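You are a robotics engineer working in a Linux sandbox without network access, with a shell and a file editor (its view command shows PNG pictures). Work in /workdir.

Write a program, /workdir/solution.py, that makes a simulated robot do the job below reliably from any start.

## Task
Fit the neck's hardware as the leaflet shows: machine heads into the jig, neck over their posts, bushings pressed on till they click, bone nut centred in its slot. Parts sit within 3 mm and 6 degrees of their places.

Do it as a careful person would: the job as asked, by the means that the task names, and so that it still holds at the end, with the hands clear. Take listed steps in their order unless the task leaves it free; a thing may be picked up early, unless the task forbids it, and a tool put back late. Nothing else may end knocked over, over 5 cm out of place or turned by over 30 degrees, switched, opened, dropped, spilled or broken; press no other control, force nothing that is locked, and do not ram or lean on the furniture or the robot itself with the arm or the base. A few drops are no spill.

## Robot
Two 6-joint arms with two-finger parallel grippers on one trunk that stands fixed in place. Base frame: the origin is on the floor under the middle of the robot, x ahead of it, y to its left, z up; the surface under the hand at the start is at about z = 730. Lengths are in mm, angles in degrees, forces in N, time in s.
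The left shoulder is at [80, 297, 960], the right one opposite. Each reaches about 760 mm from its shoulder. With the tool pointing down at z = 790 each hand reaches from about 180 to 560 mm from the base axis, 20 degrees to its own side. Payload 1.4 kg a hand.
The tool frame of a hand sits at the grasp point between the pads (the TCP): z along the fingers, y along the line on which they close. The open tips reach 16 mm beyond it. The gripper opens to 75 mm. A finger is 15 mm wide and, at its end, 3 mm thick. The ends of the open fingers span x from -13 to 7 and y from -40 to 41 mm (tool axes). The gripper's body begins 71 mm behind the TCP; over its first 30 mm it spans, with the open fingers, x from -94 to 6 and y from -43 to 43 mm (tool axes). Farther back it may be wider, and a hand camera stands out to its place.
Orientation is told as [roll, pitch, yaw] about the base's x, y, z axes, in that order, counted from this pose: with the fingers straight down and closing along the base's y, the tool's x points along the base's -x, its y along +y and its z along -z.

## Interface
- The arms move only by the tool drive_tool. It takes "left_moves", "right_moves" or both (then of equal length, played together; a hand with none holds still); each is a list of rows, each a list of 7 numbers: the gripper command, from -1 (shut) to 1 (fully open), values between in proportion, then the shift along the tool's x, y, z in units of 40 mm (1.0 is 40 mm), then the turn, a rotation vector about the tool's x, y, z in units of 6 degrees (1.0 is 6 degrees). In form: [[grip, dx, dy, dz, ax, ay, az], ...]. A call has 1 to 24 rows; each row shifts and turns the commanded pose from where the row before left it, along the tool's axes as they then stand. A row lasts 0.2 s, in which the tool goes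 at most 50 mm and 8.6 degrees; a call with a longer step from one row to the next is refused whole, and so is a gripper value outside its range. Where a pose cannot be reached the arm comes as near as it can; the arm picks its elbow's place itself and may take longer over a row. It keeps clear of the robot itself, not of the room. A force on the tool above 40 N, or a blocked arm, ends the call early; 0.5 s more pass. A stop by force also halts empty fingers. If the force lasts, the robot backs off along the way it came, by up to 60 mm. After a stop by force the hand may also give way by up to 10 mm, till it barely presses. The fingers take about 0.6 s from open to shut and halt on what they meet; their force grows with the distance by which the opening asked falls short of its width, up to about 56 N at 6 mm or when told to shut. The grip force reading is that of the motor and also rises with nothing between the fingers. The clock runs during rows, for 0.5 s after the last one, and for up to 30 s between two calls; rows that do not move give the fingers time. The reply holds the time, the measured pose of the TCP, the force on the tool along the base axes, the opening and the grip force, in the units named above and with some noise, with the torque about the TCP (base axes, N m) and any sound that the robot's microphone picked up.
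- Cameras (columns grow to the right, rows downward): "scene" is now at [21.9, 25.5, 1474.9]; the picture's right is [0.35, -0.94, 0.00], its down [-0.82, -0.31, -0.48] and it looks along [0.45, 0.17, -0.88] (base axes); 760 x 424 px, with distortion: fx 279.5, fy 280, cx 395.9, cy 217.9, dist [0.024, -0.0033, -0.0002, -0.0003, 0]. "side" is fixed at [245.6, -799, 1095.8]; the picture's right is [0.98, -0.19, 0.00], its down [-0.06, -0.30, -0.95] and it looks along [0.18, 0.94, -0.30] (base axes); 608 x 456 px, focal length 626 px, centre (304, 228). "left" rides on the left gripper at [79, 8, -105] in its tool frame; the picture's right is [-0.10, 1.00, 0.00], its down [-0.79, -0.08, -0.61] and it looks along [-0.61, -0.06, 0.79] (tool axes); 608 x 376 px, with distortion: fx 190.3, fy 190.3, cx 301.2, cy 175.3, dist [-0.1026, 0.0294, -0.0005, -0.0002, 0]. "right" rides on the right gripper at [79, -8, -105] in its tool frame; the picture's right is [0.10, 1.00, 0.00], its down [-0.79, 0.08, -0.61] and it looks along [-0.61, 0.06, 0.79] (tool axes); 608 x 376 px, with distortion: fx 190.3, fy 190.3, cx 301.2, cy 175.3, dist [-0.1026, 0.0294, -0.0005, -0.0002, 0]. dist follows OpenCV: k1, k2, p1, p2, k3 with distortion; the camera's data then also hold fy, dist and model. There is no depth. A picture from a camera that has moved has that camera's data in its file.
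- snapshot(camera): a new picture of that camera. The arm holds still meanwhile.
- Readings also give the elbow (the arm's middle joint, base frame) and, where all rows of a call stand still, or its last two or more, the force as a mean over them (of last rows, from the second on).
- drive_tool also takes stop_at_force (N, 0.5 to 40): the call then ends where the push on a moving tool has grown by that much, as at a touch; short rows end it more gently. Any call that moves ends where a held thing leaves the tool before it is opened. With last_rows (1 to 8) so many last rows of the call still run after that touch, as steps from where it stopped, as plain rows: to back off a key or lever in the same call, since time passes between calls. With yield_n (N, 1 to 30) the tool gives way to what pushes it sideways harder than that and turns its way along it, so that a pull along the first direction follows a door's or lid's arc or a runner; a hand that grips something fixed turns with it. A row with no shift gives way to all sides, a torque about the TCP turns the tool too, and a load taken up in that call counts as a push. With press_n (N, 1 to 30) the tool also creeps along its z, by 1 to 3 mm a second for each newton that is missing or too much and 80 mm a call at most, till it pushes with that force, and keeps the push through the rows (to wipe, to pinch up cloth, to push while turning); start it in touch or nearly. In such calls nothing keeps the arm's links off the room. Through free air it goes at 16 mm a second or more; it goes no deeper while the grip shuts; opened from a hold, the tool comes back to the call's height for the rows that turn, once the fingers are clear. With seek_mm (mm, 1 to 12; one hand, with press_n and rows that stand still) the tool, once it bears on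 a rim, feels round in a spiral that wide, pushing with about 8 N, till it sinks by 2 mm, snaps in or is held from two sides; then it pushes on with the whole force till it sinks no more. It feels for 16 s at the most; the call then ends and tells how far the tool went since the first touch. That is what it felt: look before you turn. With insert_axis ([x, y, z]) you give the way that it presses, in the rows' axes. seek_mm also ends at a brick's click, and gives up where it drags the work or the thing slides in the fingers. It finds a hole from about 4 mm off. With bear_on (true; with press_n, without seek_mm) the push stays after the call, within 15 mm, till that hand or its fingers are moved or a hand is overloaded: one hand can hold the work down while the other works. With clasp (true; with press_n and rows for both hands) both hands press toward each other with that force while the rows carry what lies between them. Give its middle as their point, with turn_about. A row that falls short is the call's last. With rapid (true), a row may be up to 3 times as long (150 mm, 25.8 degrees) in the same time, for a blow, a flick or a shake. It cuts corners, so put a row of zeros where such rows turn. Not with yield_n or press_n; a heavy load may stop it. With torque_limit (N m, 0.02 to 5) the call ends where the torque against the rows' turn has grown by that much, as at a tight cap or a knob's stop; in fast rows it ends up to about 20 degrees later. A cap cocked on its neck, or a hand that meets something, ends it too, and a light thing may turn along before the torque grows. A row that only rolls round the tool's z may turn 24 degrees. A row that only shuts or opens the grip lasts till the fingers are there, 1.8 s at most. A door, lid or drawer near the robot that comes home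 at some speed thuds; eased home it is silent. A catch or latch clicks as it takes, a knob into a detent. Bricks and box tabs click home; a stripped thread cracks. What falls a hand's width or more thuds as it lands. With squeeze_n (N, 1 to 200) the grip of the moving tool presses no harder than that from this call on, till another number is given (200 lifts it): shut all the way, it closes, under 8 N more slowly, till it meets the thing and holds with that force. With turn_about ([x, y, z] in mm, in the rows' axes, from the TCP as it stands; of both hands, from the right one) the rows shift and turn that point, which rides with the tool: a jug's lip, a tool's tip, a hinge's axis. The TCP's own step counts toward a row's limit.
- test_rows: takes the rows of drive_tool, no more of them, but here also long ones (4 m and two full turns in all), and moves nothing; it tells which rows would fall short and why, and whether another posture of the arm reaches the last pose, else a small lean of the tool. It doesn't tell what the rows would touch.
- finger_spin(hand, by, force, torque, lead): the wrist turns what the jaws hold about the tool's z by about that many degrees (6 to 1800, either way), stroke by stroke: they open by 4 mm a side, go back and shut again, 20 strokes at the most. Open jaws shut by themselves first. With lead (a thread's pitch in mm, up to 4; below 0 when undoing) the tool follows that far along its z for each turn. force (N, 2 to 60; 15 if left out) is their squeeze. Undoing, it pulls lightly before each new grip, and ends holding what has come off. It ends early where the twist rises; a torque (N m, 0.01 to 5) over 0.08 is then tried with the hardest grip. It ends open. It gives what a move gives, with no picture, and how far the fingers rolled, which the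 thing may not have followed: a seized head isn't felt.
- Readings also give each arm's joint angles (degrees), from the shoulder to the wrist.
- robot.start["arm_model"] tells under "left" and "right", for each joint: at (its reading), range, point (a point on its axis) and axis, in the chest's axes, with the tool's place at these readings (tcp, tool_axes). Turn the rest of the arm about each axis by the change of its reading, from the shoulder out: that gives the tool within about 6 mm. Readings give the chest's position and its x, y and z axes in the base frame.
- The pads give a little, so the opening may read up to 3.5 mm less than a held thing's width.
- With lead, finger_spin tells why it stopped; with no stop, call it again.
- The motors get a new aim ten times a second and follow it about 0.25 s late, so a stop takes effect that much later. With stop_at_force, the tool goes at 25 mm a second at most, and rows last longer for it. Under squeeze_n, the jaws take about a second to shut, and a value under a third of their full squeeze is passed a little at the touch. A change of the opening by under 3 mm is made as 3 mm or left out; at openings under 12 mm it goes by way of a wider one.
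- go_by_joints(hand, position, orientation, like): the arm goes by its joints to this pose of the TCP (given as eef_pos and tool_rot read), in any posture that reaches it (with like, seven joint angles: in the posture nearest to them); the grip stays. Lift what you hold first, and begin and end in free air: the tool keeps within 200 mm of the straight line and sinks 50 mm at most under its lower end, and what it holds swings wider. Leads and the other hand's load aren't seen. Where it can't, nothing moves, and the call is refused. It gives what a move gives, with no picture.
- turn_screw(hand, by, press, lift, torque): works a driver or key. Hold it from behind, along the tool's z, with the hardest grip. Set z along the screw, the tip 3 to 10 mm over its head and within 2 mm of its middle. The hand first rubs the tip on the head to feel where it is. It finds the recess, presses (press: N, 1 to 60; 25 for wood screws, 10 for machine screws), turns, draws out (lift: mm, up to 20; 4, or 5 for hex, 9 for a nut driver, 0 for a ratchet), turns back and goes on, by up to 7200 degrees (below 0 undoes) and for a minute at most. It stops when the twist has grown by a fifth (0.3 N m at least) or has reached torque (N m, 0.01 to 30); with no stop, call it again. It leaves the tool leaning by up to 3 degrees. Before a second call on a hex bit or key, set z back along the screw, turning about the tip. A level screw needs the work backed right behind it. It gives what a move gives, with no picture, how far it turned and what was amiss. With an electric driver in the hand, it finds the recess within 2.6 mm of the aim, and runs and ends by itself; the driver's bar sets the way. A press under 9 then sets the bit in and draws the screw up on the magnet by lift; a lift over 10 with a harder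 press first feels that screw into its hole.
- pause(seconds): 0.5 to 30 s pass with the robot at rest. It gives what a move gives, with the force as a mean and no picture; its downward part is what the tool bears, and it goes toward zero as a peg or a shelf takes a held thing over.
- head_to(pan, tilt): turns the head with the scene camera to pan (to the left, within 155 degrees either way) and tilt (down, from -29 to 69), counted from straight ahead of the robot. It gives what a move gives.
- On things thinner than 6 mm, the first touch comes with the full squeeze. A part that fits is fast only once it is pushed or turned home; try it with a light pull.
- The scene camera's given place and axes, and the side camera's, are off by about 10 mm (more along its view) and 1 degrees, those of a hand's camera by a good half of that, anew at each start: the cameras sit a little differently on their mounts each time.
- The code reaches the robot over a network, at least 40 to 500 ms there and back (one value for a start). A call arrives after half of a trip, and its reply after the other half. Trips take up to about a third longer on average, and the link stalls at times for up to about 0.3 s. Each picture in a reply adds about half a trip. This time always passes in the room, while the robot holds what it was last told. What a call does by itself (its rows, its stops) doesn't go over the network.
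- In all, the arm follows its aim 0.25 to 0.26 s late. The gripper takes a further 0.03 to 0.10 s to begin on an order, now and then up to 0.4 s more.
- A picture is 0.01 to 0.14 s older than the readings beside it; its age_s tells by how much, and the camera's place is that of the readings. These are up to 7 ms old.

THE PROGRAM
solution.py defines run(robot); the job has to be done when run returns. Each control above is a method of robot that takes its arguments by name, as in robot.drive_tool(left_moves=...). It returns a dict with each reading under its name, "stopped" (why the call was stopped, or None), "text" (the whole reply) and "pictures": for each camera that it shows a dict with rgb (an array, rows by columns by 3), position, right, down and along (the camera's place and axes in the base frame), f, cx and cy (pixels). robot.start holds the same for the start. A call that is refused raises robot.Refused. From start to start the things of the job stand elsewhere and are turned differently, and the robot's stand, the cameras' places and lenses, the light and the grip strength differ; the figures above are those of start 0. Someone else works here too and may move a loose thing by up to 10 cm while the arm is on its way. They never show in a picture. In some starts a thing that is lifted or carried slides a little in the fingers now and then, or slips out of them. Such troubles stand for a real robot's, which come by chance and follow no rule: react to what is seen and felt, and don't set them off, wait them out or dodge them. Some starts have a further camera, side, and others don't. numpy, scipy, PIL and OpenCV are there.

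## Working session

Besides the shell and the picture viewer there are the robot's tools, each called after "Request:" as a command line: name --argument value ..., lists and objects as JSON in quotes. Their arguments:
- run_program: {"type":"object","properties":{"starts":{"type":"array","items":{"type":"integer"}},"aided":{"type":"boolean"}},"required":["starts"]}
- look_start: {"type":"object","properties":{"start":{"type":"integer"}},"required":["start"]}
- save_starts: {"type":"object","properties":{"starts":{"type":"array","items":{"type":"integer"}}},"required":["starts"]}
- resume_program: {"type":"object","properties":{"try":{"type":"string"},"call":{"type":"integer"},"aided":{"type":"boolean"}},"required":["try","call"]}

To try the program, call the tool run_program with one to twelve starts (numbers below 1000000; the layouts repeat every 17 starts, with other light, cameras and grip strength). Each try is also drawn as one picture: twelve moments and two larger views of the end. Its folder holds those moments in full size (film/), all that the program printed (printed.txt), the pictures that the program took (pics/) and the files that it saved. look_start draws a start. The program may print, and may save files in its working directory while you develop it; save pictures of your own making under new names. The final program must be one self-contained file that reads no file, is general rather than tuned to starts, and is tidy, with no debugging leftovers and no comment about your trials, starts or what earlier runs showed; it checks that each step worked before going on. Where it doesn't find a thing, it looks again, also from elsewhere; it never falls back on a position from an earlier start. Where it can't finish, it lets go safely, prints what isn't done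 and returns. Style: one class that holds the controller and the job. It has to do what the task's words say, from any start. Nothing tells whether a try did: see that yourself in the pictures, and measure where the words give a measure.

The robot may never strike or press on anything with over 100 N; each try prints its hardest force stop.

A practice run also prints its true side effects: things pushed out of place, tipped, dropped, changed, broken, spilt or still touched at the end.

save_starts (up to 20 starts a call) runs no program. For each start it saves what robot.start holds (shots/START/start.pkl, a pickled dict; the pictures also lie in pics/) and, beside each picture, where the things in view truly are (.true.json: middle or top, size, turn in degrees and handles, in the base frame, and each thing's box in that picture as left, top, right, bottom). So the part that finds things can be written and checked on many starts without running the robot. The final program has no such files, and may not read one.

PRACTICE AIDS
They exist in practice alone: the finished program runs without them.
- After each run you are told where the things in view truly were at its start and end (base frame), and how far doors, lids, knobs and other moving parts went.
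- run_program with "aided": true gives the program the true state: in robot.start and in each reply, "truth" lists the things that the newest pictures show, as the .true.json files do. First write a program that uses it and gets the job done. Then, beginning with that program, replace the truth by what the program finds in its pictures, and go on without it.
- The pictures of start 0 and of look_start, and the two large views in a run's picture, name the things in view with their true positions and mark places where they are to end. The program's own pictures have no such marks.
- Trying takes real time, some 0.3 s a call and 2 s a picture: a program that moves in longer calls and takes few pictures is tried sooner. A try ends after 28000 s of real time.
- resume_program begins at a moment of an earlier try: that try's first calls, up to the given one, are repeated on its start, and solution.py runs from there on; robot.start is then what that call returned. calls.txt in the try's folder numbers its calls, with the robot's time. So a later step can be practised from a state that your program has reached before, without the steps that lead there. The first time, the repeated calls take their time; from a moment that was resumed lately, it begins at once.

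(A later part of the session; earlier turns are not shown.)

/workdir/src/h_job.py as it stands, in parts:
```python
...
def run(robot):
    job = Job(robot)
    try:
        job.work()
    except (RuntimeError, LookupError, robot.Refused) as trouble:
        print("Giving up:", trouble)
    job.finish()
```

Request:
run_program --starts '[151,152,153,154,155,156,157,158,159,160,161,162]'

```text
start 151: the program ran to its end; ended at 1368 s after 620 calls; force stops 0; side effects: none; picture: runs/060_start151/film.png
truly, at the start (base frame, mm): maple guitar neck middle [426.0, 247.0, 765.0], turned -90.0 degrees; treble machine head middle [520.0, 177.0, 757.0], turned -86.0 degrees; treble machine head middle [520.0, 126.0, 757.0], turned -95.0 degrees; treble machine head middle [520.0, 71.0, 757.0], turned -88.0 degrees; bass machine head middle [520.0, 20.0, 757.0], turned -86.0 degrees; bass machine head middle [537.0, -75.0, 757.0], turned -84.0 degrees; bass machine head middle [440.0, -115.0, 757.0], turned -131.0 degrees; bone string nut middle [523.0, 370.0, 752.0], turned -90.0 degrees; brass bushing middle [502.0, 312.0, 752.0], turned 90.0 degrees; brass bushing middle [502.0, 272.0, 752.0], turned 90.0 degrees; brass bushing middle [502.0, 232.0, 752.0], turned 90.0 degrees; brass bushing middle [544.0, 312.0, 752.0], turned 90.0 degrees; brass bushing middle [544.0, 272.0, 752.0], turned 90.0 degrees; brass bushing middle [544.0, 232.0, 752.0], turned 90.0 degrees; green job board middle [544.0, 250.0, 741.0], turned -90.0 degrees; headstock jig middle [640.0, 256.0, 758.0], turned -90.0 degrees
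truly, at the end (base frame, mm): maple guitar neck middle [615.0, 246.0, 777.0], turned -94.0 degrees; treble machine head middle [559.0, 8.0, 772.0], turned -94.0 degrees; treble machine head middle [562.0, 45.0, 772.0], turned -94.0 degrees; treble machine head middle [556.0, -29.0, 772.0], turned -95.0 degrees; bass machine head middle [630.0, -34.0, 772.0], turned -94.0 degrees; bass machine head middle [635.0, 39.0, 772.0], turned -94.0 degrees; bass machine head middle [633.0, 2.0, 772.0], turned -94.0 degrees; bone string nut middle [603.0, 99.0, 789.0], turned -95.0 degrees; brass bushing middle [572.0, -28.0, 778.0], turned 45.0 degrees; brass bushing middle [575.0, 9.0, 778.0], turned 55.0 degrees; brass bushing middle [614.0, -31.0, 778.0], turned 79.0 degrees; brass bushing middle [578.0, 46.0, 778.0], turned 72.0 degrees; brass bushing middle [617.0, 6.0, 778.0], turned 56.0 degrees; brass bushing middle [620.0, 42.0, 778.0], turned 74.0 degrees; green job board middle [544.0, 250.0, 741.0], turned -90.0 degrees; yellow power plug middle [643.0, -299.0, 736.0], turned 92.0 degrees
truly, parts that move: mailer left front ear turns from 90 (shut) to 0 (open) degrees: -0 at the start, -0 to -0 on the way, -0 at the end; mailer right front ear turns from 90 (shut) to 0 (open) degrees: -0 at the start, -0 to -0 on the way, -0 at the end

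start 152: the program ran to its end; ended at 985 s after 500 calls; force stops 0; side effects: none; picture: runs/060_start152/film.png
truly, at the start (base frame, mm): maple guitar neck middle [376.0, 47.0, 765.0], turned -90.0 degrees; treble machine head middle [470.0, -23.0, 757.0], turned -86.0 degrees; treble machine head middle [470.0, -74.0, 757.0], turned -95.0 degrees; treble machine head middle [458.0, -272.0, 757.0], turned -97.0 degrees; bass machine head middle [470.0, -180.0, 757.0], turned -86.0 degrees; bass machine head middle [366.0, -321.0, 757.0], turned 134.0 degrees; bass machine head middle [467.0, -329.0, 752.0], turned 3.0 degrees; bone string nut middle [473.0, 170.0, 752.0], turned -90.0 degrees; brass bushing middle [452.0, 112.0, 752.0], turned 90.0 degrees; brass bushing middle [452.0, 72.0, 752.0], turned 90.0 degrees; brass bushing middle [452.0, 32.0, 752.0], turned 90.0 degrees; brass bushing middle [494.0, 112.0, 752.0], turned 90.0 degrees; brass bushing middle [494.0, 72.0, 752.0], turned 90.0 degrees; brass bushing middle [494.0, 32.0, 752.0], turned 90.0 degrees; green job board middle [494.0, 50.0, 741.0], turned -90.0 degrees; headstock jig middle [590.0, 56.0, 758.0], turned -90.0 degrees
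truly, at the end (base frame, mm): maple guitar neck middle [590.0, 47.0, 777.0], turned -90.0 degrees; treble machine head middle [553.0, -158.0, 772.0], turned -90.0 degrees; treble machine head middle [553.0, -195.0, 772.0], turned -90.0 degrees; treble machine head middle [553.0, -232.0, 772.0], turned -90.0 degrees; bass machine head middle [627.0, -158.0, 772.0], turned -89.0 degrees; bass machine head middle [627.0, -232.0, 772.0], turned -90.0 degrees; bass machine head middle [627.0, -195.0, 772.0], turned -89.0 degrees; bone string nut middle [590.0, -101.0, 789.0], turned -90.0 degrees; brass bushing middle [569.0, -230.0, 778.0], turned 60.0 degrees; brass bushing middle [569.0, -193.0, 778.0], turned 60.0 degrees; brass bushing middle [611.0, -230.0, 778.0], turned 61.0 degrees; brass bushing middle [569.0, -156.0, 778.0], turned 61.0 degrees; brass bushing middle [611.0, -193.0, 778.0], turned 62.0 degrees; brass bushing middle [611.0, -156.0, 778.0], turned 62.0 degrees; yellow power plug middle [593.0, -499.0, 736.0], turned 92.0 degrees; white power plug middle [632.0, -464.0, 736.0], turned 91.0 degrees

start 153: the program ran to its end; ended at 1029 s after 526 calls; force stops 0; side effects: none; picture: runs/060_start153/film.png
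truly, at the start (base frame, mm): maple guitar neck middle [276.0, 147.0, 765.0], turned -90.0 degrees; treble machine head middle [370.0, 77.0, 757.0], turned -86.0 degrees; treble machine head middle [370.0, 26.0, 757.0], turned -95.0 degrees; treble machine head middle [302.0, -215.0, 757.0], turned -4.0 degrees; bass machine head middle [370.0, -80.0, 757.0], turned -86.0 degrees; bass machine head middle [363.0, -249.0, 750.0], turned 171.0 degrees; bass machine head middle [370.0, -187.0, 757.0], turned -88.0 degrees; bone string nut middle [373.0, 270.0, 752.0], turned -90.0 degrees; brass bushing middle [352.0, 212.0, 752.0], turned 90.0 degrees; brass bushing middle [352.0, 172.0, 752.0], turned 90.0 degrees; brass bushing middle [352.0, 132.0, 752.0], turned 90.0 degrees; brass bushing middle [394.0, 212.0, 752.0], turned 90.0 degrees; brass bushing middle [394.0, 172.0, 752.0], turned 90.0 degrees; brass bushing middle [394.0, 132.0, 752.0], turned 90.0 degrees; green job board middle [394.0, 150.0, 741.0], turned -90.0 degrees; headstock jig middle [490.0, 156.0, 758.0], turned -90.0 degrees
truly, at the end (base frame, mm): maple guitar neck middle [490.0, 148.0, 777.0], turned -90.0 degrees; treble machine head middle [454.0, -95.0, 772.0], turned -90.0 degrees; treble machine head middle [453.0, -58.0, 772.0], turned -90.0 degrees; treble machine head middle [454.0, -132.0, 772.0], turned -90.0 degrees; bass machine head middle [528.0, -95.0, 772.0], turned -90.0 degrees; bass machine head middle [528.0, -132.0, 772.0], turned -90.0 degrees; bass machine head middle [527.0, -58.0, 772.0], turned -90.0 degrees; bone string nut middle [489.0, 0.0, 789.0], turned -90.0 degrees; brass bushing middle [470.0, -129.0, 778.0], turned 42.0 degrees; brass bushing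 middle [470.0, -92.0, 778.0], turned 51.0 degrees; brass bushing middle [512.0, -92.0, 778.0], turned 52.0 degrees; brass bushing middle [470.0, -55.0, 778.0], turned 57.0 degrees; brass bushing middle [512.0, -55.0, 778.0], turned 63.0 degrees; brass bushing middle [512.0, -129.0, 778.0], turned 43.0 degrees; yellow power plug middle [493.0, -399.0, 736.0], turned 92.0 degrees; white power plug middle [532.0, -364.0, 736.0], turned 91.0 degrees

start 154: the program ran to its end; ended at 1197 s after 587 calls; force stops 0; side effects: none; picture: runs/060_start154/film.png
truly, at the start (base frame, mm): maple guitar neck middle [376.0, 147.0, 765.0], turned -90.0 degrees; treble machine head middle [487.0, 79.0, 757.0], turned -60.0 degrees; treble machine head middle [470.0, 26.0, 757.0], turned -95.0 degrees; treble machine head middle [470.0, -29.0, 757.0], turned -88.0 degrees; bass machine head middle [470.0, -80.0, 757.0], turned -86.0 degrees; bass machine head middle [470.0, -135.0, 757.0], turned -95.0 degrees; bass machine head middle [388.0, -233.0, 753.0], turned 150.0 degrees; bone string nut middle [473.0, 270.0, 752.0], turned -90.0 degrees; brass bushing middle [452.0, 212.0, 752.0], turned 90.0 degrees; brass bushing middle [452.0, 172.0, 752.0], turned 90.0 degrees; brass bushing middle [452.0, 132.0, 752.0], turned 90.0 degrees; brass bushing middle [494.0, 212.0, 752.0], turned 90.0 degrees; brass bushing middle [494.0, 172.0, 752.0], turned 90.0 degrees; brass bushing middle [494.0, 132.0, 752.0], turned 90.0 degrees; green job board middle [494.0, 150.0, 741.0], turned -90.0 degrees; headstock jig middle [590.0, 156.0, 758.0], turned -90.0 degrees
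truly, at the end (base frame, mm): maple guitar neck middle [575.0, 145.0, 777.0], turned -93.0 degrees; treble machine head middle [526.0, -132.0, 772.0], turned -92.0 degrees; treble machine head middle [529.0, -58.0, 772.0], turned -92.0 degrees; treble machine head middle [527.0, -95.0, 772.0], turned -92.0 degrees; bass machine head middle [601.0, -98.0, 772.0], turned -92.0 degrees; bass machine head middle [603.0, -62.0, 772.0], turned -92.0 degrees; bass machine head middle [600.0, -136.0, 772.0], turned -92.0 degrees; bone string nut middle [568.0, -3.0, 789.0], turned -92.0 degrees; brass bushing middle [542.0, -131.0, 778.0], turned 32.0 degrees; brass bushing middle [545.0, -57.0, 778.0], turned 80.0 degrees; brass bushing middle [587.0, -59.0, 778.0], turned 73.0 degrees; brass bushing middle [544.0, -94.0, 778.0], turned 46.0 degrees; brass bushing middle [585.0, -96.0, 778.0], turned 37.0 degrees; brass bushing middle [584.0, -133.0, 778.0], turned 17.0 degrees; yellow power plug middle [593.0, -399.0, 736.0], turned 92.0 degrees; white power plug middle [632.0, -364.0, 736.0], turned 91.0 degrees

start 155: the program ran to its end; ended at 1192 s after 601 calls; force stops 0; side effects: none; picture: runs/060_start155/film.png
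truly, at the start (base frame, mm): maple guitar neck middle [376.0, 147.0, 765.0], turned -90.0 degrees; treble machine head middle [470.0, 77.0, 757.0], turned -86.0 degrees; treble machine head middle [470.0, 26.0, 757.0], turned -95.0 degrees; treble machine head middle [470.0, -29.0, 757.0], turned -88.0 degrees; bass machine head middle [470.0, -80.0, 757.0], turned -86.0 degrees; bass machine head middle [476.0, -172.0, 757.0], turned -81.0 degrees; bass machine head middle [380.0, -220.0, 757.0], turned 105.0 degrees; bone string nut middle [473.0, 270.0, 752.0], turned -90.0 degrees; brass bushing middle [452.0, 212.0, 752.0], turned 90.0 degrees; brass bushing middle [452.0, 172.0, 752.0], turned 90.0 degrees; brass bushing middle [452.0, 132.0, 752.0], turned 90.0 degrees; brass bushing middle [494.0, 212.0, 752.0], turned 90.0 degrees; brass bushing middle [494.0, 172.0, 752.0], turned 90.0 degrees; brass bushing middle [494.0, 132.0, 752.0], turned 90.0 degrees; green job board middle [494.0, 150.0, 741.0], turned -90.0 degrees; headstock jig middle [590.0, 156.0, 758.0], turned -90.0 degrees
truly, at the end (base frame, mm): maple guitar neck middle [576.0, 146.0, 777.0], turned -92.0 degrees; treble machine head middle [527.0, -132.0, 772.0], turned -92.0 degrees; treble machine head middle [530.0, -58.0, 772.0], turned -92.0 degrees; treble machine head middle [529.0, -95.0, 772.0], turned -92.0 degrees; bass machine head middle [604.0, -61.0, 772.0], turned -92.0 degrees; bass machine head middle [603.0, -98.0, 772.0], turned -93.0 degrees; bass machine head middle [601.0, -135.0, 772.0], turned -92.0 degrees; bone string nut middle [569.0, -2.0, 789.0], turned -93.0 degrees; brass bushing middle [543.0, -130.0, 778.0], turned 54.0 degrees; brass bushing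 middle [546.0, -56.0, 778.0], turned 48.0 degrees; brass bushing middle [587.0, -95.0, 778.0], turned 72.0 degrees; brass bushing middle [545.0, -93.0, 778.0], turned 62.0 degrees; brass bushing middle [588.0, -58.0, 778.0], turned 58.0 degrees; brass bushing middle [585.0, -132.0, 778.0], turned 18.0 degrees; yellow power plug middle [593.0, -399.0, 736.0], turned 92.0 degrees; white power plug middle [632.0, -364.0, 736.0], turned 91.0 degrees

start 156: the program ran to its end; ended at 1259 s after 610 calls; force stops 0; side effects: none; picture: runs/060_start156/film.png
truly, at the start (base frame, mm): maple guitar neck middle [376.0, 197.0, 765.0], turned -90.0 degrees; treble machine head middle [470.0, 127.0, 757.0], turned -86.0 degrees; treble machine head middle [470.0, 76.0, 757.0], turned -95.0 degrees; treble machine head middle [489.0, -23.0, 757.0], turned 128.0 degrees; bass machine head middle [397.0, -162.0, 757.0], turned -9.0 degrees; bass machine head middle [482.0, -107.0, 757.0], turned 173.0 degrees; bass machine head middle [458.0, -187.0, 748.0], turned -86.0 degrees; bone string nut middle [473.0, 320.0, 752.0], turned -90.0 degrees; brass bushing middle [452.0, 262.0, 752.0], turned 90.0 degrees; brass bushing middle [452.0, 222.0, 752.0], turned 90.0 degrees; brass bushing middle [452.0, 182.0, 752.0], turned 90.0 degrees; brass bushing middle [494.0, 262.0, 752.0], turned 90.0 degrees; brass bushing middle [494.0, 222.0, 752.0], turned 90.0 degrees; brass bushing middle [494.0, 182.0, 752.0], turned 90.0 degrees; green job board middle [494.0, 200.0, 741.0], turned -90.0 degrees; headstock jig middle [590.0, 206.0, 758.0], turned -90.0 degrees
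truly, at the end (base frame, mm): maple guitar neck middle [566.0, 192.0, 777.0], turned -94.0 degrees; treble machine head middle [514.0, -48.0, 772.0], turned -93.0 degrees; treble machine head middle [516.0, -11.0, 772.0], turned -93.0 degrees; treble machine head middle [512.0, -84.0, 772.0], turned -94.0 degrees; bass machine head middle [585.0, -89.0, 772.0], turned -93.0 degrees; bass machine head middle [588.0, -52.0, 772.0], turned -93.0 degrees; bass machine head middle [590.0, -15.0, 772.0], turned -93.0 degrees; bone string nut middle [558.0, 44.0, 789.0], turned -94.0 degrees; brass bushing middle [528.0, -83.0, 778.0], turned 82.0 degrees; brass bushing middle [530.0, -47.0, 778.0], turned 76.0 degrees; brass bushing middle [572.0, -49.0, 778.0], turned 47.0 degrees; brass bushing middle [532.0, -10.0, 778.0], turned 55.0 degrees; brass bushing middle [569.0, -86.0, 778.0], turned 48.0 degrees; brass bushing middle [574.0, -12.0, 778.0], turned 76.0 degrees; yellow power plug middle [593.0, -349.0, 736.0], turned 92.0 degrees; green job board middle [494.0, 200.0, 741.0], turned -90.0 degrees
truly, parts that move: mailer right inner wall turns from 90 (shut) to 0 (open) degrees: -0 at the start, -0 to -0 on the way, -0 at the end; mailer right front ear turns from 90 (shut) to 0 (open) degrees: -0 at the start, -0 to -0 on the way, -0 at the end

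start 157: the program ran to its end; ended at 1420 s after 569 calls; force stops 0; side effects: none; picture: runs/060_start157/film.png
truly, at the start (base frame, mm): maple guitar neck middle [376.0, 147.0, 765.0], turned -90.0 degrees; treble machine head middle [470.0, 77.0, 757.0], turned -86.0 degrees; treble machine head middle [470.0, 26.0, 757.0], turned -95.0 degrees; treble machine head middle [470.0, -29.0, 757.0], turned -88.0 degrees; bass machine head middle [470.0, -80.0, 757.0], turned -86.0 degrees; bass machine head middle [393.0, -227.0, 754.0], turned 45.0 degrees; bass machine head middle [481.0, -233.0, 752.0], turned 41.0 degrees; bone string nut middle [473.0, 270.0, 752.0], turned -90.0 degrees; brass bushing middle [452.0, 212.0, 752.0], turned 90.0 degrees; brass bushing middle [452.0, 172.0, 752.0], turned 90.0 degrees; brass bushing middle [452.0, 132.0, 752.0], turned 90.0 degrees; brass bushing middle [494.0, 212.0, 752.0], turned 90.0 degrees; brass bushing middle [494.0, 172.0, 752.0], turned 90.0 degrees; brass bushing middle [494.0, 132.0, 752.0], turned 90.0 degrees; green job board middle [494.0, 150.0, 741.0], turned -90.0 degrees; headstock jig middle [590.0, 156.0, 758.0], turned -90.0 degrees
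truly, at the end (base frame, mm): maple guitar neck middle [576.0, 146.0, 777.0], turned -92.0 degrees; treble machine head middle [529.0, -95.0, 772.0], turned -92.0 degrees; treble machine head middle [528.0, -132.0, 772.0], turned -92.0 degrees; treble machine head middle [531.0, -58.0, 772.0], turned -92.0 degrees; bass machine head middle [605.0, -60.0, 772.0], turned -92.0 degrees; bass machine head middle [602.0, -134.0, 772.0], turned -92.0 degrees; bass machine head middle [603.0, -97.0, 772.0], turned -92.0 degrees; bone string nut middle [571.0, -2.0, 789.0], turned -92.0 degrees; brass bushing middle [544.0, -130.0, 778.0], turned 51.0 degrees; brass bushing middle [546.0, -93.0, 778.0], turned 50.0 degrees; brass bushing middle [586.0, -132.0, 778.0], turned 59.0 degrees; brass bushing middle [547.0, -56.0, 778.0], turned 50.0 degrees; brass bushing middle [588.0, -95.0, 778.0], turned 68.0 degrees; brass bushing middle [589.0, -58.0, 778.0], turned 68.0 degrees; yellow power plug middle [593.0, -399.0, 736.0], turned 92.0 degrees; white power plug middle [632.0, -364.0, 736.0], turned 91.0 degrees
truly, parts that move: mailer right front ear turns from 90 (shut) to 0 (open) degrees: -0 at the start, -0 to -0 on the way, -0 at the end

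start 158: the program ran to its end; ended at 925 s after 456 calls; force stops 0; side effects: none; picture: runs/060_start158/film.png
truly, at the start (base frame, mm): maple guitar neck middle [326.0, 97.0, 765.0], turned -90.0 degrees; treble machine head middle [420.0, 27.0, 757.0], turned -86.0 degrees; treble machine head middle [420.0, -24.0, 757.0], turned -95.0 degrees; treble machine head middle [420.0, -79.0, 757.0], turned -88.0 degrees; bass machine head middle [420.0, -130.0, 757.0], turned -86.0 degrees; bass machine head middle [420.0, -185.0, 757.0], turned -95.0 degrees; bass machine head middle [416.0, -267.0, 757.0], turned 98.0 degrees; bone string nut middle [423.0, 220.0, 752.0], turned -90.0 degrees; brass bushing middle [402.0, 162.0, 752.0], turned 90.0 degrees; brass bushing middle [402.0, 122.0, 752.0], turned 90.0 degrees; brass bushing middle [402.0, 82.0, 752.0], turned 90.0 degrees; brass bushing middle [444.0, 162.0, 752.0], turned 90.0 degrees; brass bushing middle [444.0, 122.0, 752.0], turned 90.0 degrees; brass bushing middle [444.0, 82.0, 752.0], turned 90.0 degrees; green job board middle [444.0, 100.0, 741.0], turned -90.0 degrees; headstock jig middle [540.0, 106.0, 758.0], turned -90.0 degrees
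truly, at the end (base frame, mm): maple guitar neck middle [540.0, 97.0, 777.0], turned -90.0 degrees; treble machine head middle [504.0, -145.0, 772.0], turned -90.0 degrees; treble machine head middle [504.0, -183.0, 772.0], turned -90.0 degrees; treble machine head middle [504.0, -108.0, 772.0], turned -90.0 degrees; bass machine head middle [578.0, -108.0, 772.0], turned -90.0 degrees; bass machine head middle [578.0, -145.0, 772.0], turned -90.0 degrees; bass machine head middle [578.0, -182.0, 772.0], turned -90.0 degrees; bone string nut middle [540.0, -51.0, 789.0], turned -90.0 degrees; brass bushing middle [520.0, -107.0, 778.0], turned 57.0 degrees; brass bushing middle [520.0, -181.0, 778.0], turned 60.0 degrees; brass bushing middle [562.0, -143.0, 778.0], turned 61.0 degrees; brass bushing middle [520.0, -144.0, 778.0], turned 34.0 degrees; brass bushing middle [562.0, -180.0, 778.0], turned 61.0 degrees; brass bushing middle [562.0, -106.0, 778.0], turned 62.0 degrees; yellow power plug middle [543.0, -449.0, 736.0], turned 92.0 degrees; white power plug middle [582.0, -414.0, 736.0], turned 91.0 degrees

start 159: the program ran to its end; ended at 998 s after 536 calls; force stops 0; side effects: none; picture: runs/060_start159/film.png
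truly, at the start (base frame, mm): maple guitar neck middle [326.0, 97.0, 765.0], turned -90.0 degrees; treble machine head middle [420.0, 27.0, 757.0], turned -86.0 degrees; treble machine head middle [420.0, -24.0, 757.0], turned -95.0 degrees; treble machine head middle [420.0, -79.0, 757.0], turned -88.0 degrees; bass machine head middle [420.0, -130.0, 757.0], turned -86.0 degrees; bass machine head middle [420.0, -185.0, 757.0], turned -95.0 degrees; bass machine head middle [373.0, -285.0, 753.0], turned 171.0 degrees; bone string nut middle [423.0, 220.0, 752.0], turned -90.0 degrees; brass bushing middle [402.0, 162.0, 752.0], turned 90.0 degrees; brass bushing middle [402.0, 122.0, 752.0], turned 90.0 degrees; brass bushing middle [402.0, 82.0, 752.0], turned 90.0 degrees; brass bushing middle [444.0, 162.0, 752.0], turned 90.0 degrees; brass bushing middle [444.0, 122.0, 752.0], turned 90.0 degrees; brass bushing middle [444.0, 82.0, 752.0], turned 90.0 degrees; green job board middle [444.0, 100.0, 741.0], turned -90.0 degrees; headstock jig middle [540.0, 106.0, 758.0], turned -90.0 degrees
truly, at the end (base frame, mm): maple guitar neck middle [540.0, 98.0, 777.0], turned -90.0 degrees; treble machine head middle [504.0, -145.0, 772.0], turned -90.0 degrees; treble machine head middle [504.0, -182.0, 772.0], turned -90.0 degrees; treble machine head middle [504.0, -108.0, 772.0], turned -89.0 degrees; bass machine head middle [578.0, -107.0, 772.0], turned -90.0 degrees; bass machine head middle [577.0, -145.0, 772.0], turned -91.0 degrees; bass machine head middle [577.0, -182.0, 772.0], turned -91.0 degrees; bone string nut middle [539.0, -50.0, 789.0], turned -90.0 degrees; brass bushing middle [519.0, -105.0, 778.0], turned 60.0 degrees; brass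 bushing middle [519.0, -142.0, 778.0], turned 60.0 degrees; brass bushing middle [561.0, -142.0, 778.0], turned 60.0 degrees; brass bushing middle [519.0, -179.0, 778.0], turned 35.0 degrees; brass bushing middle [561.0, -179.0, 778.0], turned 59.0 degrees; brass bushing middle [561.0, -105.0, 778.0], turned 61.0 degrees; yellow power plug middle [543.0, -449.0, 736.0], turned 92.0 degrees; white power plug middle [582.0, -414.0, 736.0], turned 91.0 degrees

start 160: the program ran to its end; ended at 1745 s after 813 calls; force stops 0; side effects: none; picture: runs/060_start160/film.png
truly, at the start (base frame, mm): maple guitar neck middle [426.0, 197.0, 765.0], turned -90.0 degrees; treble machine head middle [498.0, 133.0, 757.0], turned 166.0 degrees; treble machine head middle [520.0, 76.0, 757.0], turned -95.0 degrees; treble machine head middle [537.0, 17.0, 757.0], turned -79.0 degrees; bass machine head middle [520.0, -30.0, 757.0], turned -86.0 degrees; bass machine head middle [447.0, -193.0, 748.0], turned -116.0 degrees; bass machine head middle [520.0, -136.0, 757.0], turned -88.0 degrees; bone string nut middle [523.0, 320.0, 752.0], turned -90.0 degrees; brass bushing middle [502.0, 262.0, 752.0], turned 90.0 degrees; brass bushing middle [502.0, 222.0, 752.0], turned 90.0 degrees; brass bushing middle [502.0, 182.0, 752.0], turned 90.0 degrees; brass bushing middle [544.0, 262.0, 752.0], turned 90.0 degrees; brass bushing middle [544.0, 222.0, 752.0], turned 90.0 degrees; brass bushing middle [544.0, 182.0, 752.0], turned 90.0 degrees; green job board middle [544.0, 200.0, 741.0], turned -90.0 degrees
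truly, at the end (base frame, mm): maple guitar neck middle [616.0, 192.0, 777.0], turned -93.0 degrees; treble machine head middle [564.0, -85.0, 772.0], turned -93.0 degrees; treble machine head middle [568.0, -11.0, 772.0], turned -93.0 degrees; treble machine head middle [566.0, -48.0, 772.0], turned -93.0 degrees; bass machine head middle [638.0, -89.0, 772.0], turned -93.0 degrees; bass machine head middle [639.0, -52.0, 772.0], turned -93.0 degrees; bass machine head middle [642.0, -15.0, 772.0], turned -93.0 degrees; bone string nut middle [608.0, 44.0, 789.0], turned -93.0 degrees; brass bushing middle [582.0, -46.0, 778.0], turned 42.0 degrees; brass bushing middle [584.0, -9.0, 778.0], turned 76.0 degrees; brass bushing middle [626.0, -12.0, 778.0], turned 75.0 degrees; brass bushing middle [580.0, -83.0, 778.0], turned 46.0 degrees; brass bushing middle [622.0, -85.0, 778.0], turned 47.0 degrees; brass bushing middle [624.0, -49.0, 778.0], turned 53.0 degrees; green job board middle [544.0, 200.0, 741.0], turned -90.0 degrees; yellow power plug middle [643.0, -349.0, 736.0], turned 92.0 degrees
truly, parts that move: mailer right inner wall turns from 90 (shut) to 0 (open) degrees: -0 at the start, -0 to -0 on the way, -0 at the end; mailer right front ear turns from 90 (shut) to 0 (open) degrees: -0 at the start, -0 to -0 on the way, -0 at the end

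start 161: the program ran to its end; ended at 1390 s after 704 calls; force stops 1, the hardest at 40 N; side effects: none; picture: runs/060_start161/film.png
truly, at the start (base frame, mm): maple guitar neck middle [426.0, 247.0, 765.0], turned -90.0 degrees; treble machine head middle [507.0, 181.0, 757.0], turned 125.0 degrees; treble machine head middle [520.0, 126.0, 757.0], turned -95.0 degrees; treble machine head middle [547.0, 57.0, 757.0], turned -134.0 degrees; bass machine head middle [435.0, -141.0, 752.0], turned -145.0 degrees; bass machine head middle [505.0, -41.0, 757.0], turned -29.0 degrees; bass machine head middle [502.0, -115.0, 757.0], turned -135.0 degrees; bone string nut middle [523.0, 370.0, 752.0], turned -90.0 degrees; brass bushing middle [502.0, 312.0, 752.0], turned 90.0 degrees; brass bushing middle [502.0, 272.0, 752.0], turned 90.0 degrees; brass bushing middle [502.0, 232.0, 752.0], turned 90.0 degrees; brass bushing middle [544.0, 312.0, 752.0], turned 90.0 degrees; brass bushing middle [544.0, 272.0, 752.0], turned 90.0 degrees; brass bushing middle [544.0, 232.0, 752.0], turned 90.0 degrees; green job board middle [544.0, 250.0, 741.0], turned -90.0 degrees
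truly, at the end (base frame, mm): maple guitar neck middle [614.0, 246.0, 777.0], turned -94.0 degrees; treble machine head middle [556.0, -30.0, 772.0], turned -94.0 degrees; treble machine head middle [562.0, 44.0, 772.0], turned -94.0 degrees; treble machine head middle [559.0, 7.0, 772.0], turned -94.0 degrees; bass machine head middle [633.0, 2.0, 772.0], turned -94.0 degrees; bass machine head middle [630.0, -35.0, 772.0], turned -94.0 degrees; bass machine head middle [636.0, 39.0, 772.0], turned -94.0 degrees; bone string nut middle [604.0, 98.0, 789.0], turned -94.0 degrees; brass bushing middle [578.0, 45.0, 778.0], turned 91.0 degrees; brass bushing middle [572.0, -29.0, 778.0], turned 53.0 degrees; brass bushing middle [620.0, 42.0, 778.0], turned 81.0 degrees; brass bushing middle [575.0, 8.0, 778.0], turned 70.0 degrees; brass bushing middle [617.0, 5.0, 778.0], turned 57.0 degrees; brass bushing middle [614.0, -32.0, 778.0], turned 46.0 degrees; green job board middle [544.0, 250.0, 741.0], turned -90.0 degrees; yellow power plug middle [643.0, -299.0, 736.0], turned 92.0 degrees
truly, parts that move: mailer left front ear turns from 90 (shut) to 0 (open) degrees: -0 at the start, -0 to -0 on the way, -0 at the end; mailer right front ear turns from 90 (shut) to 0 (open) degrees: -0 at the start, -0 to -0 on the way, -0 at the end

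start 162: the program ran to its end; ended at 1016 s after 454 calls; force stops 0; side effects: none; picture: runs/060_start162/film.png
truly, at the start (base frame, mm): maple guitar neck middle [276.0, 97.0, 765.0], turned -90.0 degrees; treble machine head middle [370.0, 27.0, 757.0], turned -86.0 degrees; treble machine head middle [370.0, -24.0, 757.0], turned -95.0 degrees; treble machine head middle [370.0, -79.0, 757.0], turned -88.0 degrees; bass machine head middle [375.0, -135.0, 757.0], turned 138.0 degrees; bass machine head middle [280.0, -285.0, 753.0], turned 172.0 degrees; bass machine head middle [357.0, -235.0, 757.0], turned -74.0 degrees; bone string nut middle [373.0, 220.0, 752.0], turned -90.0 degrees; brass bushing middle [352.0, 162.0, 752.0], turned 90.0 degrees; brass bushing middle [352.0, 122.0, 752.0], turned 90.0 degrees; brass bushing middle [352.0, 82.0, 752.0], turned 90.0 degrees; brass bushing middle [394.0, 162.0, 752.0], turned 90.0 degrees; brass bushing middle [394.0, 122.0, 752.0], turned 90.0 degrees; brass bushing middle [394.0, 82.0, 752.0], turned 90.0 degrees; green job board middle [394.0, 100.0, 741.0], turned -90.0 degrees; headstock jig middle [490.0, 106.0, 758.0], turned -90.0 degrees
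truly, at the end (base frame, mm): maple guitar neck middle [489.0, 98.0, 777.0], turned -90.0 degrees; treble machine head middle [453.0, -145.0, 772.0], turned -90.0 degrees; treble machine head middle [453.0, -182.0, 772.0], turned -89.0 degrees; treble machine head middle [453.0, -108.0, 772.0], turned -90.0 degrees; bass machine head middle [527.0, -181.0, 772.0], turned -90.0 degrees; bass machine head middle [527.0, -145.0, 772.0], turned -90.0 degrees; bass machine head middle [527.0, -108.0, 772.0], turned -90.0 degrees; bone string nut middle [490.0, -50.0, 789.0], turned -90.0 degrees; brass bushing middle [469.0, -179.0, 778.0], turned 51.0 degrees; brass bushing middle [469.0, -105.0, 778.0], turned 54.0 degrees; brass bushing middle [511.0, -179.0, 778.0], turned 60.0 degrees; brass bushing middle [469.0, -142.0, 778.0], turned 22.0 degrees; brass bushing middle [511.0, -105.0, 778.0], turned 60.0 degrees; brass bushing middle [511.0, -142.0, 778.0], turned 62.0 degrees; yellow power plug middle [493.0, -449.0, 736.0], turned 92.0 degrees; white power plug middle [532.0, -414.0, 736.0], turned 91.0 degrees
```

```bash
cd /workdir; for r in runs/060_*; do echo "== $r printed: $(cat $r/printed.txt | wc -c)  slips: $(grep -c 'left the tool' $r/calls.txt) clicks: $(grep -ciE 'snap|click' $r/calls.txt) thuds: $(grep -ci thud $r/calls.txt)"; grep -iE "force|blocked|left the tool|thud" $r/calls.txt | cut -c1-200; done; ls runs/060_start161; head -5 runs/060_start161/calls.txt | cut -c1-200
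python - <<'EOF'
import numpy as np
D={151:((615,246),(603,99),[(572,-28),(575,9),(614,-31),(578,46),(617,6),(620,42)]),
152:((590,47),(590,-101),[(569,-230),(569,-193),(611,-230),(569,-156),(611,-193),(611,-156)]),
153:((490,148),(489,0),[(470,-129),(470,-92),(512,-92),(470,-55),(512,-55),(512,-129)]),
154:((575,145),(568,-3),[(542,-131),(545,-57),(587,-59),(544,-94),(585,-96),(584,-133)]),
155:((576,146),(569,-2),[(543,-130),(546,-56),(587,-95),(545,-93),(588,-58),(585,-132)]),
156:((566,192),(558,44),[(528,-83),(530,-47),(572,-49),(532,-10),(569,-86),(574,-12)]),
157:((576,146),(571,-2),[(544,-130),(546,-93),(586,-132),(547,-56),(588,-95),(589,-58)]),
158:((540,97),(540,-51),[(520,-107),(520,-181),(562,-143),(520,-144),(562,-180),(562,-106)]),
159:((540,98),(539,-50),[(519,-105),(519,-142),(561,-142),(519,-179),(561,-179),(561,-105)]),
160:((616,192),(608,44),[(582,-46),(584,-9),(626,-12),(580,-83),(622,-85),(624,-49)]),
161:((614,246),(604,98),[(578,45),(572,-29),(620,42),(575,8),(617,5),(614,-32)]),
162:((489,98),(490,-50),[(469,-179),(469,-105),(511,-179),(469,-142),(511,-105),(511,-142)])}
for k,(n,u,b) in D.items():
    m=np.mean(b,0);w=np.array(n)-m;w/=np.linalg.norm(w);d=np.array(u)-m
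    print(k,'nut across %.1f along %.1f'%(d@[w[1],-w[0]],d@w))
EOF
```

```text
== runs/060_start151 printed: 0  slips: 0 clicks: 147 thuds: 0
== runs/060_start152 printed: 0  slips: 0 clicks: 128 thuds: 0
== runs/060_start153 printed: 0  slips: 0 clicks: 130 thuds: 0
== runs/060_start154 printed: 0  slips: 0 clicks: 146 thuds: 0
== runs/060_start155 printed: 0  slips: 0 clicks: 145 thuds: 0
== runs/060_start156 printed: 0  slips: 0 clicks: 148 thuds: 0
== runs/060_start157 printed: 0  slips: 0 clicks: 147 thuds: 0
== runs/060_start158 printed: 0  slips: 0 clicks: 119 thuds: 0
== runs/060_start159 printed: 0  slips: 0 clicks: 132 thuds: 0
== runs/060_start160 printed: 0  slips: 0 clicks: 185 thuds: 0
== runs/060_start161 printed: 0  slips: 0 clicks: 158 thuds: 0
== runs/060_start162 printed: 0  slips: 0 clicks: 120 thuds: 0
calls.txt
film
film.png
pics
printed.txt
solution.py
1 1.7 s go_by_joints
2 2.6 s go_by_joints
3 5.9 s drive_tool
4 11.1 s drive_tool
5 11.2 s snapshot
151 nut across -0.3 along 91.9
152 nut across 0.0 along 92.0
153 nut across -1.6 along 92.0
154 nut across -0.5 along 92.1
155 nut across -0.6 along 92.1
156 nut across 1.4 along 92.1
157 nut across 0.8 along 92.1
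158 nut across -0.6 along 92.5
159 nut across -1.0 along 92.0
160 nut across 0.0 along 91.5
161 nut across 1.1 along 91.8
162 nut across 0.4 along 92.0
```

View /workdir/runs/060_start161/film.png

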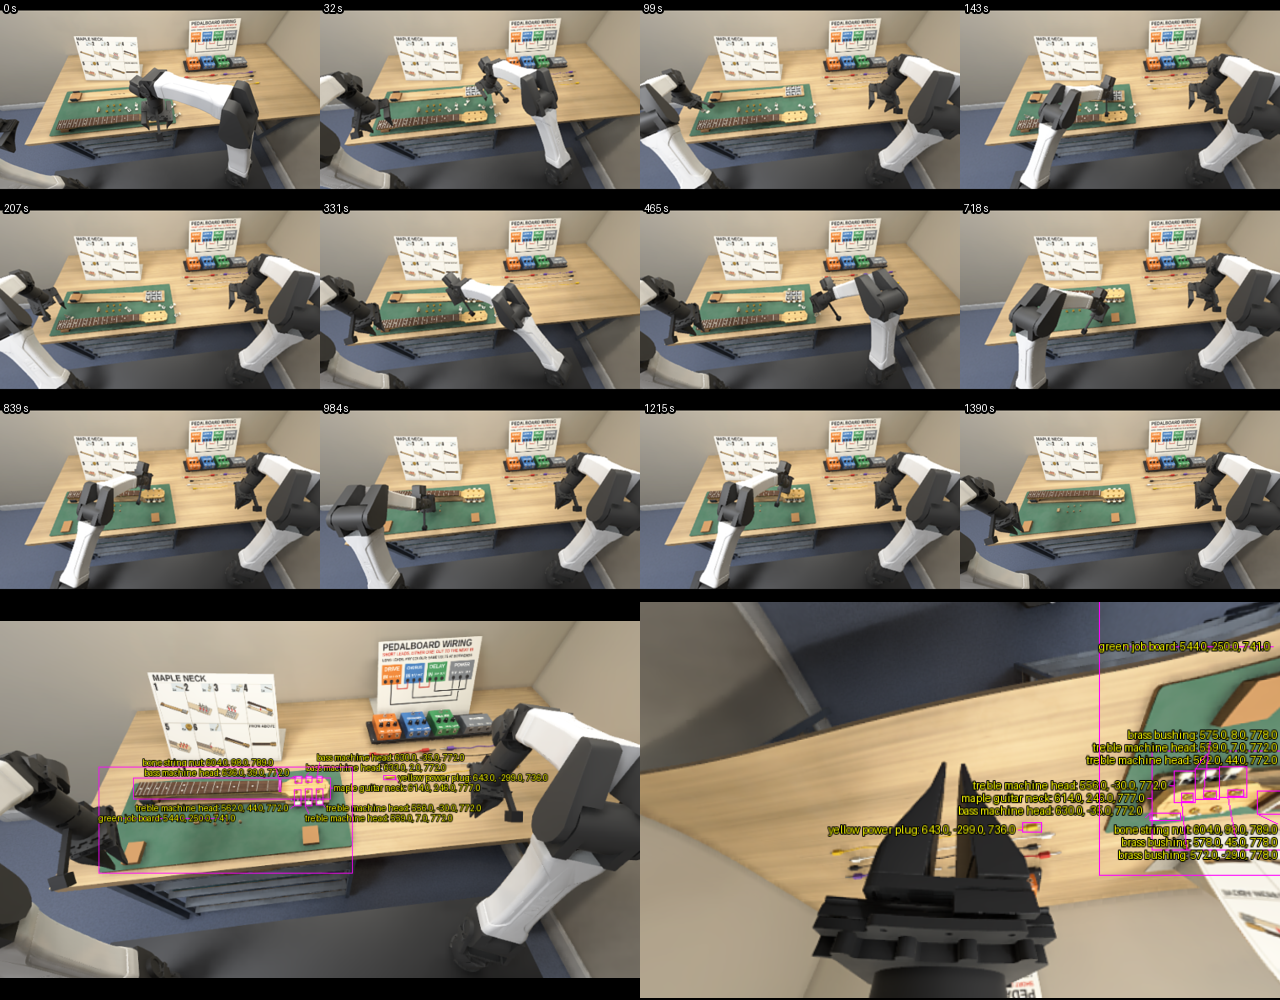

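```bash
cd /workdir && for r in runs/060_*; do grep -vE "^[0-9]+ [0-9.]+ s [a-z_]+$" $r/calls.txt | sed "s|^|${r#runs/060_} |" | cut -c1-200; done | head -40; echo; n=$(grep -nE "stop|force" runs/060_start161/calls.txt | head -1 | cut -d: -f1); [ -n "$n" ] && sed -n "$((n-10)),$((n+10))p" runs/060_start161/calls.txt; ls runs/060_start161/pics | wc -l
```

```text
324
```

```bash
cd /workdir && grep -vE "^[0-9]+ [0-9.]+ s [a-z_]+$" runs/05[34]_*/calls.txt runs/04[5-8]_*/calls.txt | cut -c1-200 | head -20; for s in 160 161 157; do echo == $s; awk '{print $4}' runs/060_start$s/calls.txt | sort | uniq -c; grep -n go_by_joints runs/060_start$s/calls.txt; done
```

```text
== 160
    530 drive_tool
      3 go_by_joints
     52 pause
    185 snapshot
     43 test_rows
1:1 2.1 s go_by_joints
2:2 3.0 s go_by_joints
183:183 414.3 s go_by_joints
== 161
    443 drive_tool
      5 go_by_joints
     62 pause
    158 snapshot
     36 test_rows
1:1 1.7 s go_by_joints
2:2 2.6 s go_by_joints
371:371 774.8 s go_by_joints
424:424 874.1 s go_by_joints
578:578 1169.5 s go_by_joints
== 157
    352 drive_tool
      2 go_by_joints
     34 pause
    147 snapshot
     34 test_rows
1:1 1.8 s go_by_joints
2:2 3.0 s go_by_joints
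```

```bash
cd /workdir && for r in runs/060_*; do echo "${r#runs/060_}: $(grep go_by_joints $r/calls.txt | tail -n +3 | awk '{printf "%s(%ss) ",$1,$2}')"; done; ls runs/060_start161/pics | sed -n '1,6p'; sed -n '360,376p;416,428p;570,582p' runs/060_start161/calls.txt | tr '\n' ';'
```

```text
start151: 384(842.0s) 
start152: 
start153: 
start154: 354(719.6s) 
start155: 186(386.5s) 
start156: 513(1076.7s) 
start157: 
start158: 
start159: 
start160: 183(414.3s) 
start161: 371(774.8s) 424(874.1s) 578(1169.5s) 
start162: 
000_left.json
000_left.png
000_right.json
000_right.png
000_scene.json
000_scene.png
360 757.2 s pause;361 760.8 s drive_tool;362 761.0 s snapshot;363 762.9 s drive_tool;364 764.2 s drive_tool;365 765.5 s drive_tool;366 766.8 s drive_tool;367 768.1 s drive_tool;368 769.4 s drive_tool;369 770.7 s drive_tool;370 774.0 s drive_tool;371 774.8 s go_by_joints;372 776.3 s drive_tool;373 779.1 s drive_tool;374 779.5 s test_rows;375 781.8 s drive_tool;376 782.0 s snapshot;416 859.9 s test_rows;417 862.4 s drive_tool;418 862.6 s snapshot;419 865.7 s drive_tool;420 865.9 s snapshot;421 868.4 s drive_tool;422 871.4 s drive_tool;423 873.3 s drive_tool;424 874.1 s go_by_joints;425 876.7 s drive_tool;426 880.1 s test_rows;427 884.6 s drive_tool;428 884.8 s snapshot;570 1153.2 s snapshot;571 1157.2 s drive_tool;572 1159.2 s drive_tool;573 1161.3 s drive_tool;574 1161.4 s snapshot;575 1165.5 s drive_tool;576 1166.9 s drive_tool;577 1168.7 s drive_tool;578 1169.5 s go_by_joints;579 1171.3 s drive_tool;580 1174.0 s drive_tool;581 1174.3 s test_rows;582 1178.8 s drive_tool;
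```

```bash
cd /workdir && ls runs/060_start161/pics | grep png | tail -3; cat > /tmp/ev.py <<'EOF'
import sys,glob,cv2,numpy as np
def around(run,call,before=1,after=2):
    L=[l.split() for l in open(f'/workdir/runs/{run}/calls.txt')]
    snaps=[int(l[0]) for l in L if l[3]=='snapshot']
    F=sorted(f for f in glob.glob(f'/workdir/runs/{run}/pics/*.png') if '/000_' not in f)
    assert len(F)==len(snaps),(len(F),len(snaps))
    k=sum(s<call for s in snaps);out=[]
    for i in range(k-before,k+after):
        im=cv2.imread(F[i]);im=cv2.resize(im[20:300,80:530],(450,280));cv2.putText(im,f'{run[4:]} call {snaps[i]} {F[i].split("/")[-1]}',(3,14),0,.5,(0,255,255),1);out.append(im)
    return np.hstack(out)
ev=[a.split(':') for a in sys.argv[2:]]
cv2.imwrite(sys.argv[1],np.vstack([around(r,int(c)) for r,c in ev]))
EOF
python /tmp/ev.py v/a.png 060_start151:384 060_start154:354 060_start155:186 060_start156:513; python /tmp/ev.py v/b.png 060_start160:183 060_start161:371 060_start161:424 060_start161:578
for e in 151:384 154:354 155:186 156:513 160:183; do s=${e%:*}; c=${e#*:}; sed -n "$((c-7)),$((c+6))p" runs/060_start$s/calls.txt | awk '{printf "%s %s %s; ",$1,$2,$4}'; echo; done
```

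```text
754_left.png
760_left.png
761_left.png
377 829.0 drive_tool; 378 829.5 snapshot; 379 832.8 drive_tool; 380 834.2 drive_tool; 381 835.6 drive_tool; 382 838.9 drive_tool; 383 841.0 drive_tool; 384 842.0 go_by_joints; 385 844.6 drive_tool; 386 848.2 test_rows; 387 852.7 drive_tool; 388 853.1 snapshot; 389 854.5 pause; 390 858.2 drive_tool; 
347 708.4 snapshot; 348 710.3 drive_tool; 349 711.5 drive_tool; 350 712.7 drive_tool; 351 713.9 drive_tool; 352 716.8 drive_tool; 353 718.6 drive_tool; 354 719.6 go_by_joints; 355 722.0 drive_tool; 356 724.3 test_rows; 357 729.8 drive_tool; 358 730.6 drive_tool; 359 735.5 drive_tool; 360 735.6 snapshot; 
179 369.4 drive_tool; 180 373.1 drive_tool; 181 374.5 drive_tool; 182 377.0 drive_tool; 183 377.1 snapshot; 184 383.3 drive_tool; 185 385.7 drive_tool; 186 386.5 go_by_joints; 187 388.0 drive_tool; 188 390.7 drive_tool; 189 391.1 test_rows; 190 394.8 drive_tool; 191 394.9 snapshot; 192 396.1 pause; 
506 1062.4 snapshot; 507 1066.5 drive_tool; 508 1068.3 drive_tool; 509 1069.8 drive_tool; 510 1072.3 drive_tool; 511 1072.4 snapshot; 512 1075.8 drive_tool; 513 1076.7 go_by_joints; 514 1078.1 drive_tool; 515 1080.8 drive_tool; 516 1081.2 test_rows; 517 1086.7 drive_tool; 518 1091.6 drive_tool; 519 1091.8 snapshot; 
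176 400.6 drive_tool; 177 401.9 drive_tool; 178 404.7 drive_tool; 179 406.5 drive_tool; 180 409.1 drive_tool; 181 409.4 snapshot; 182 413.2 drive_tool; 183 414.3 go_by_joints; 184 415.8 drive_tool; 185 418.6 drive_tool; 186 419.3 test_rows; 187 421.5 drive_tool; 188 421.8 snapshot; 189 435.1 test_rows; 
```

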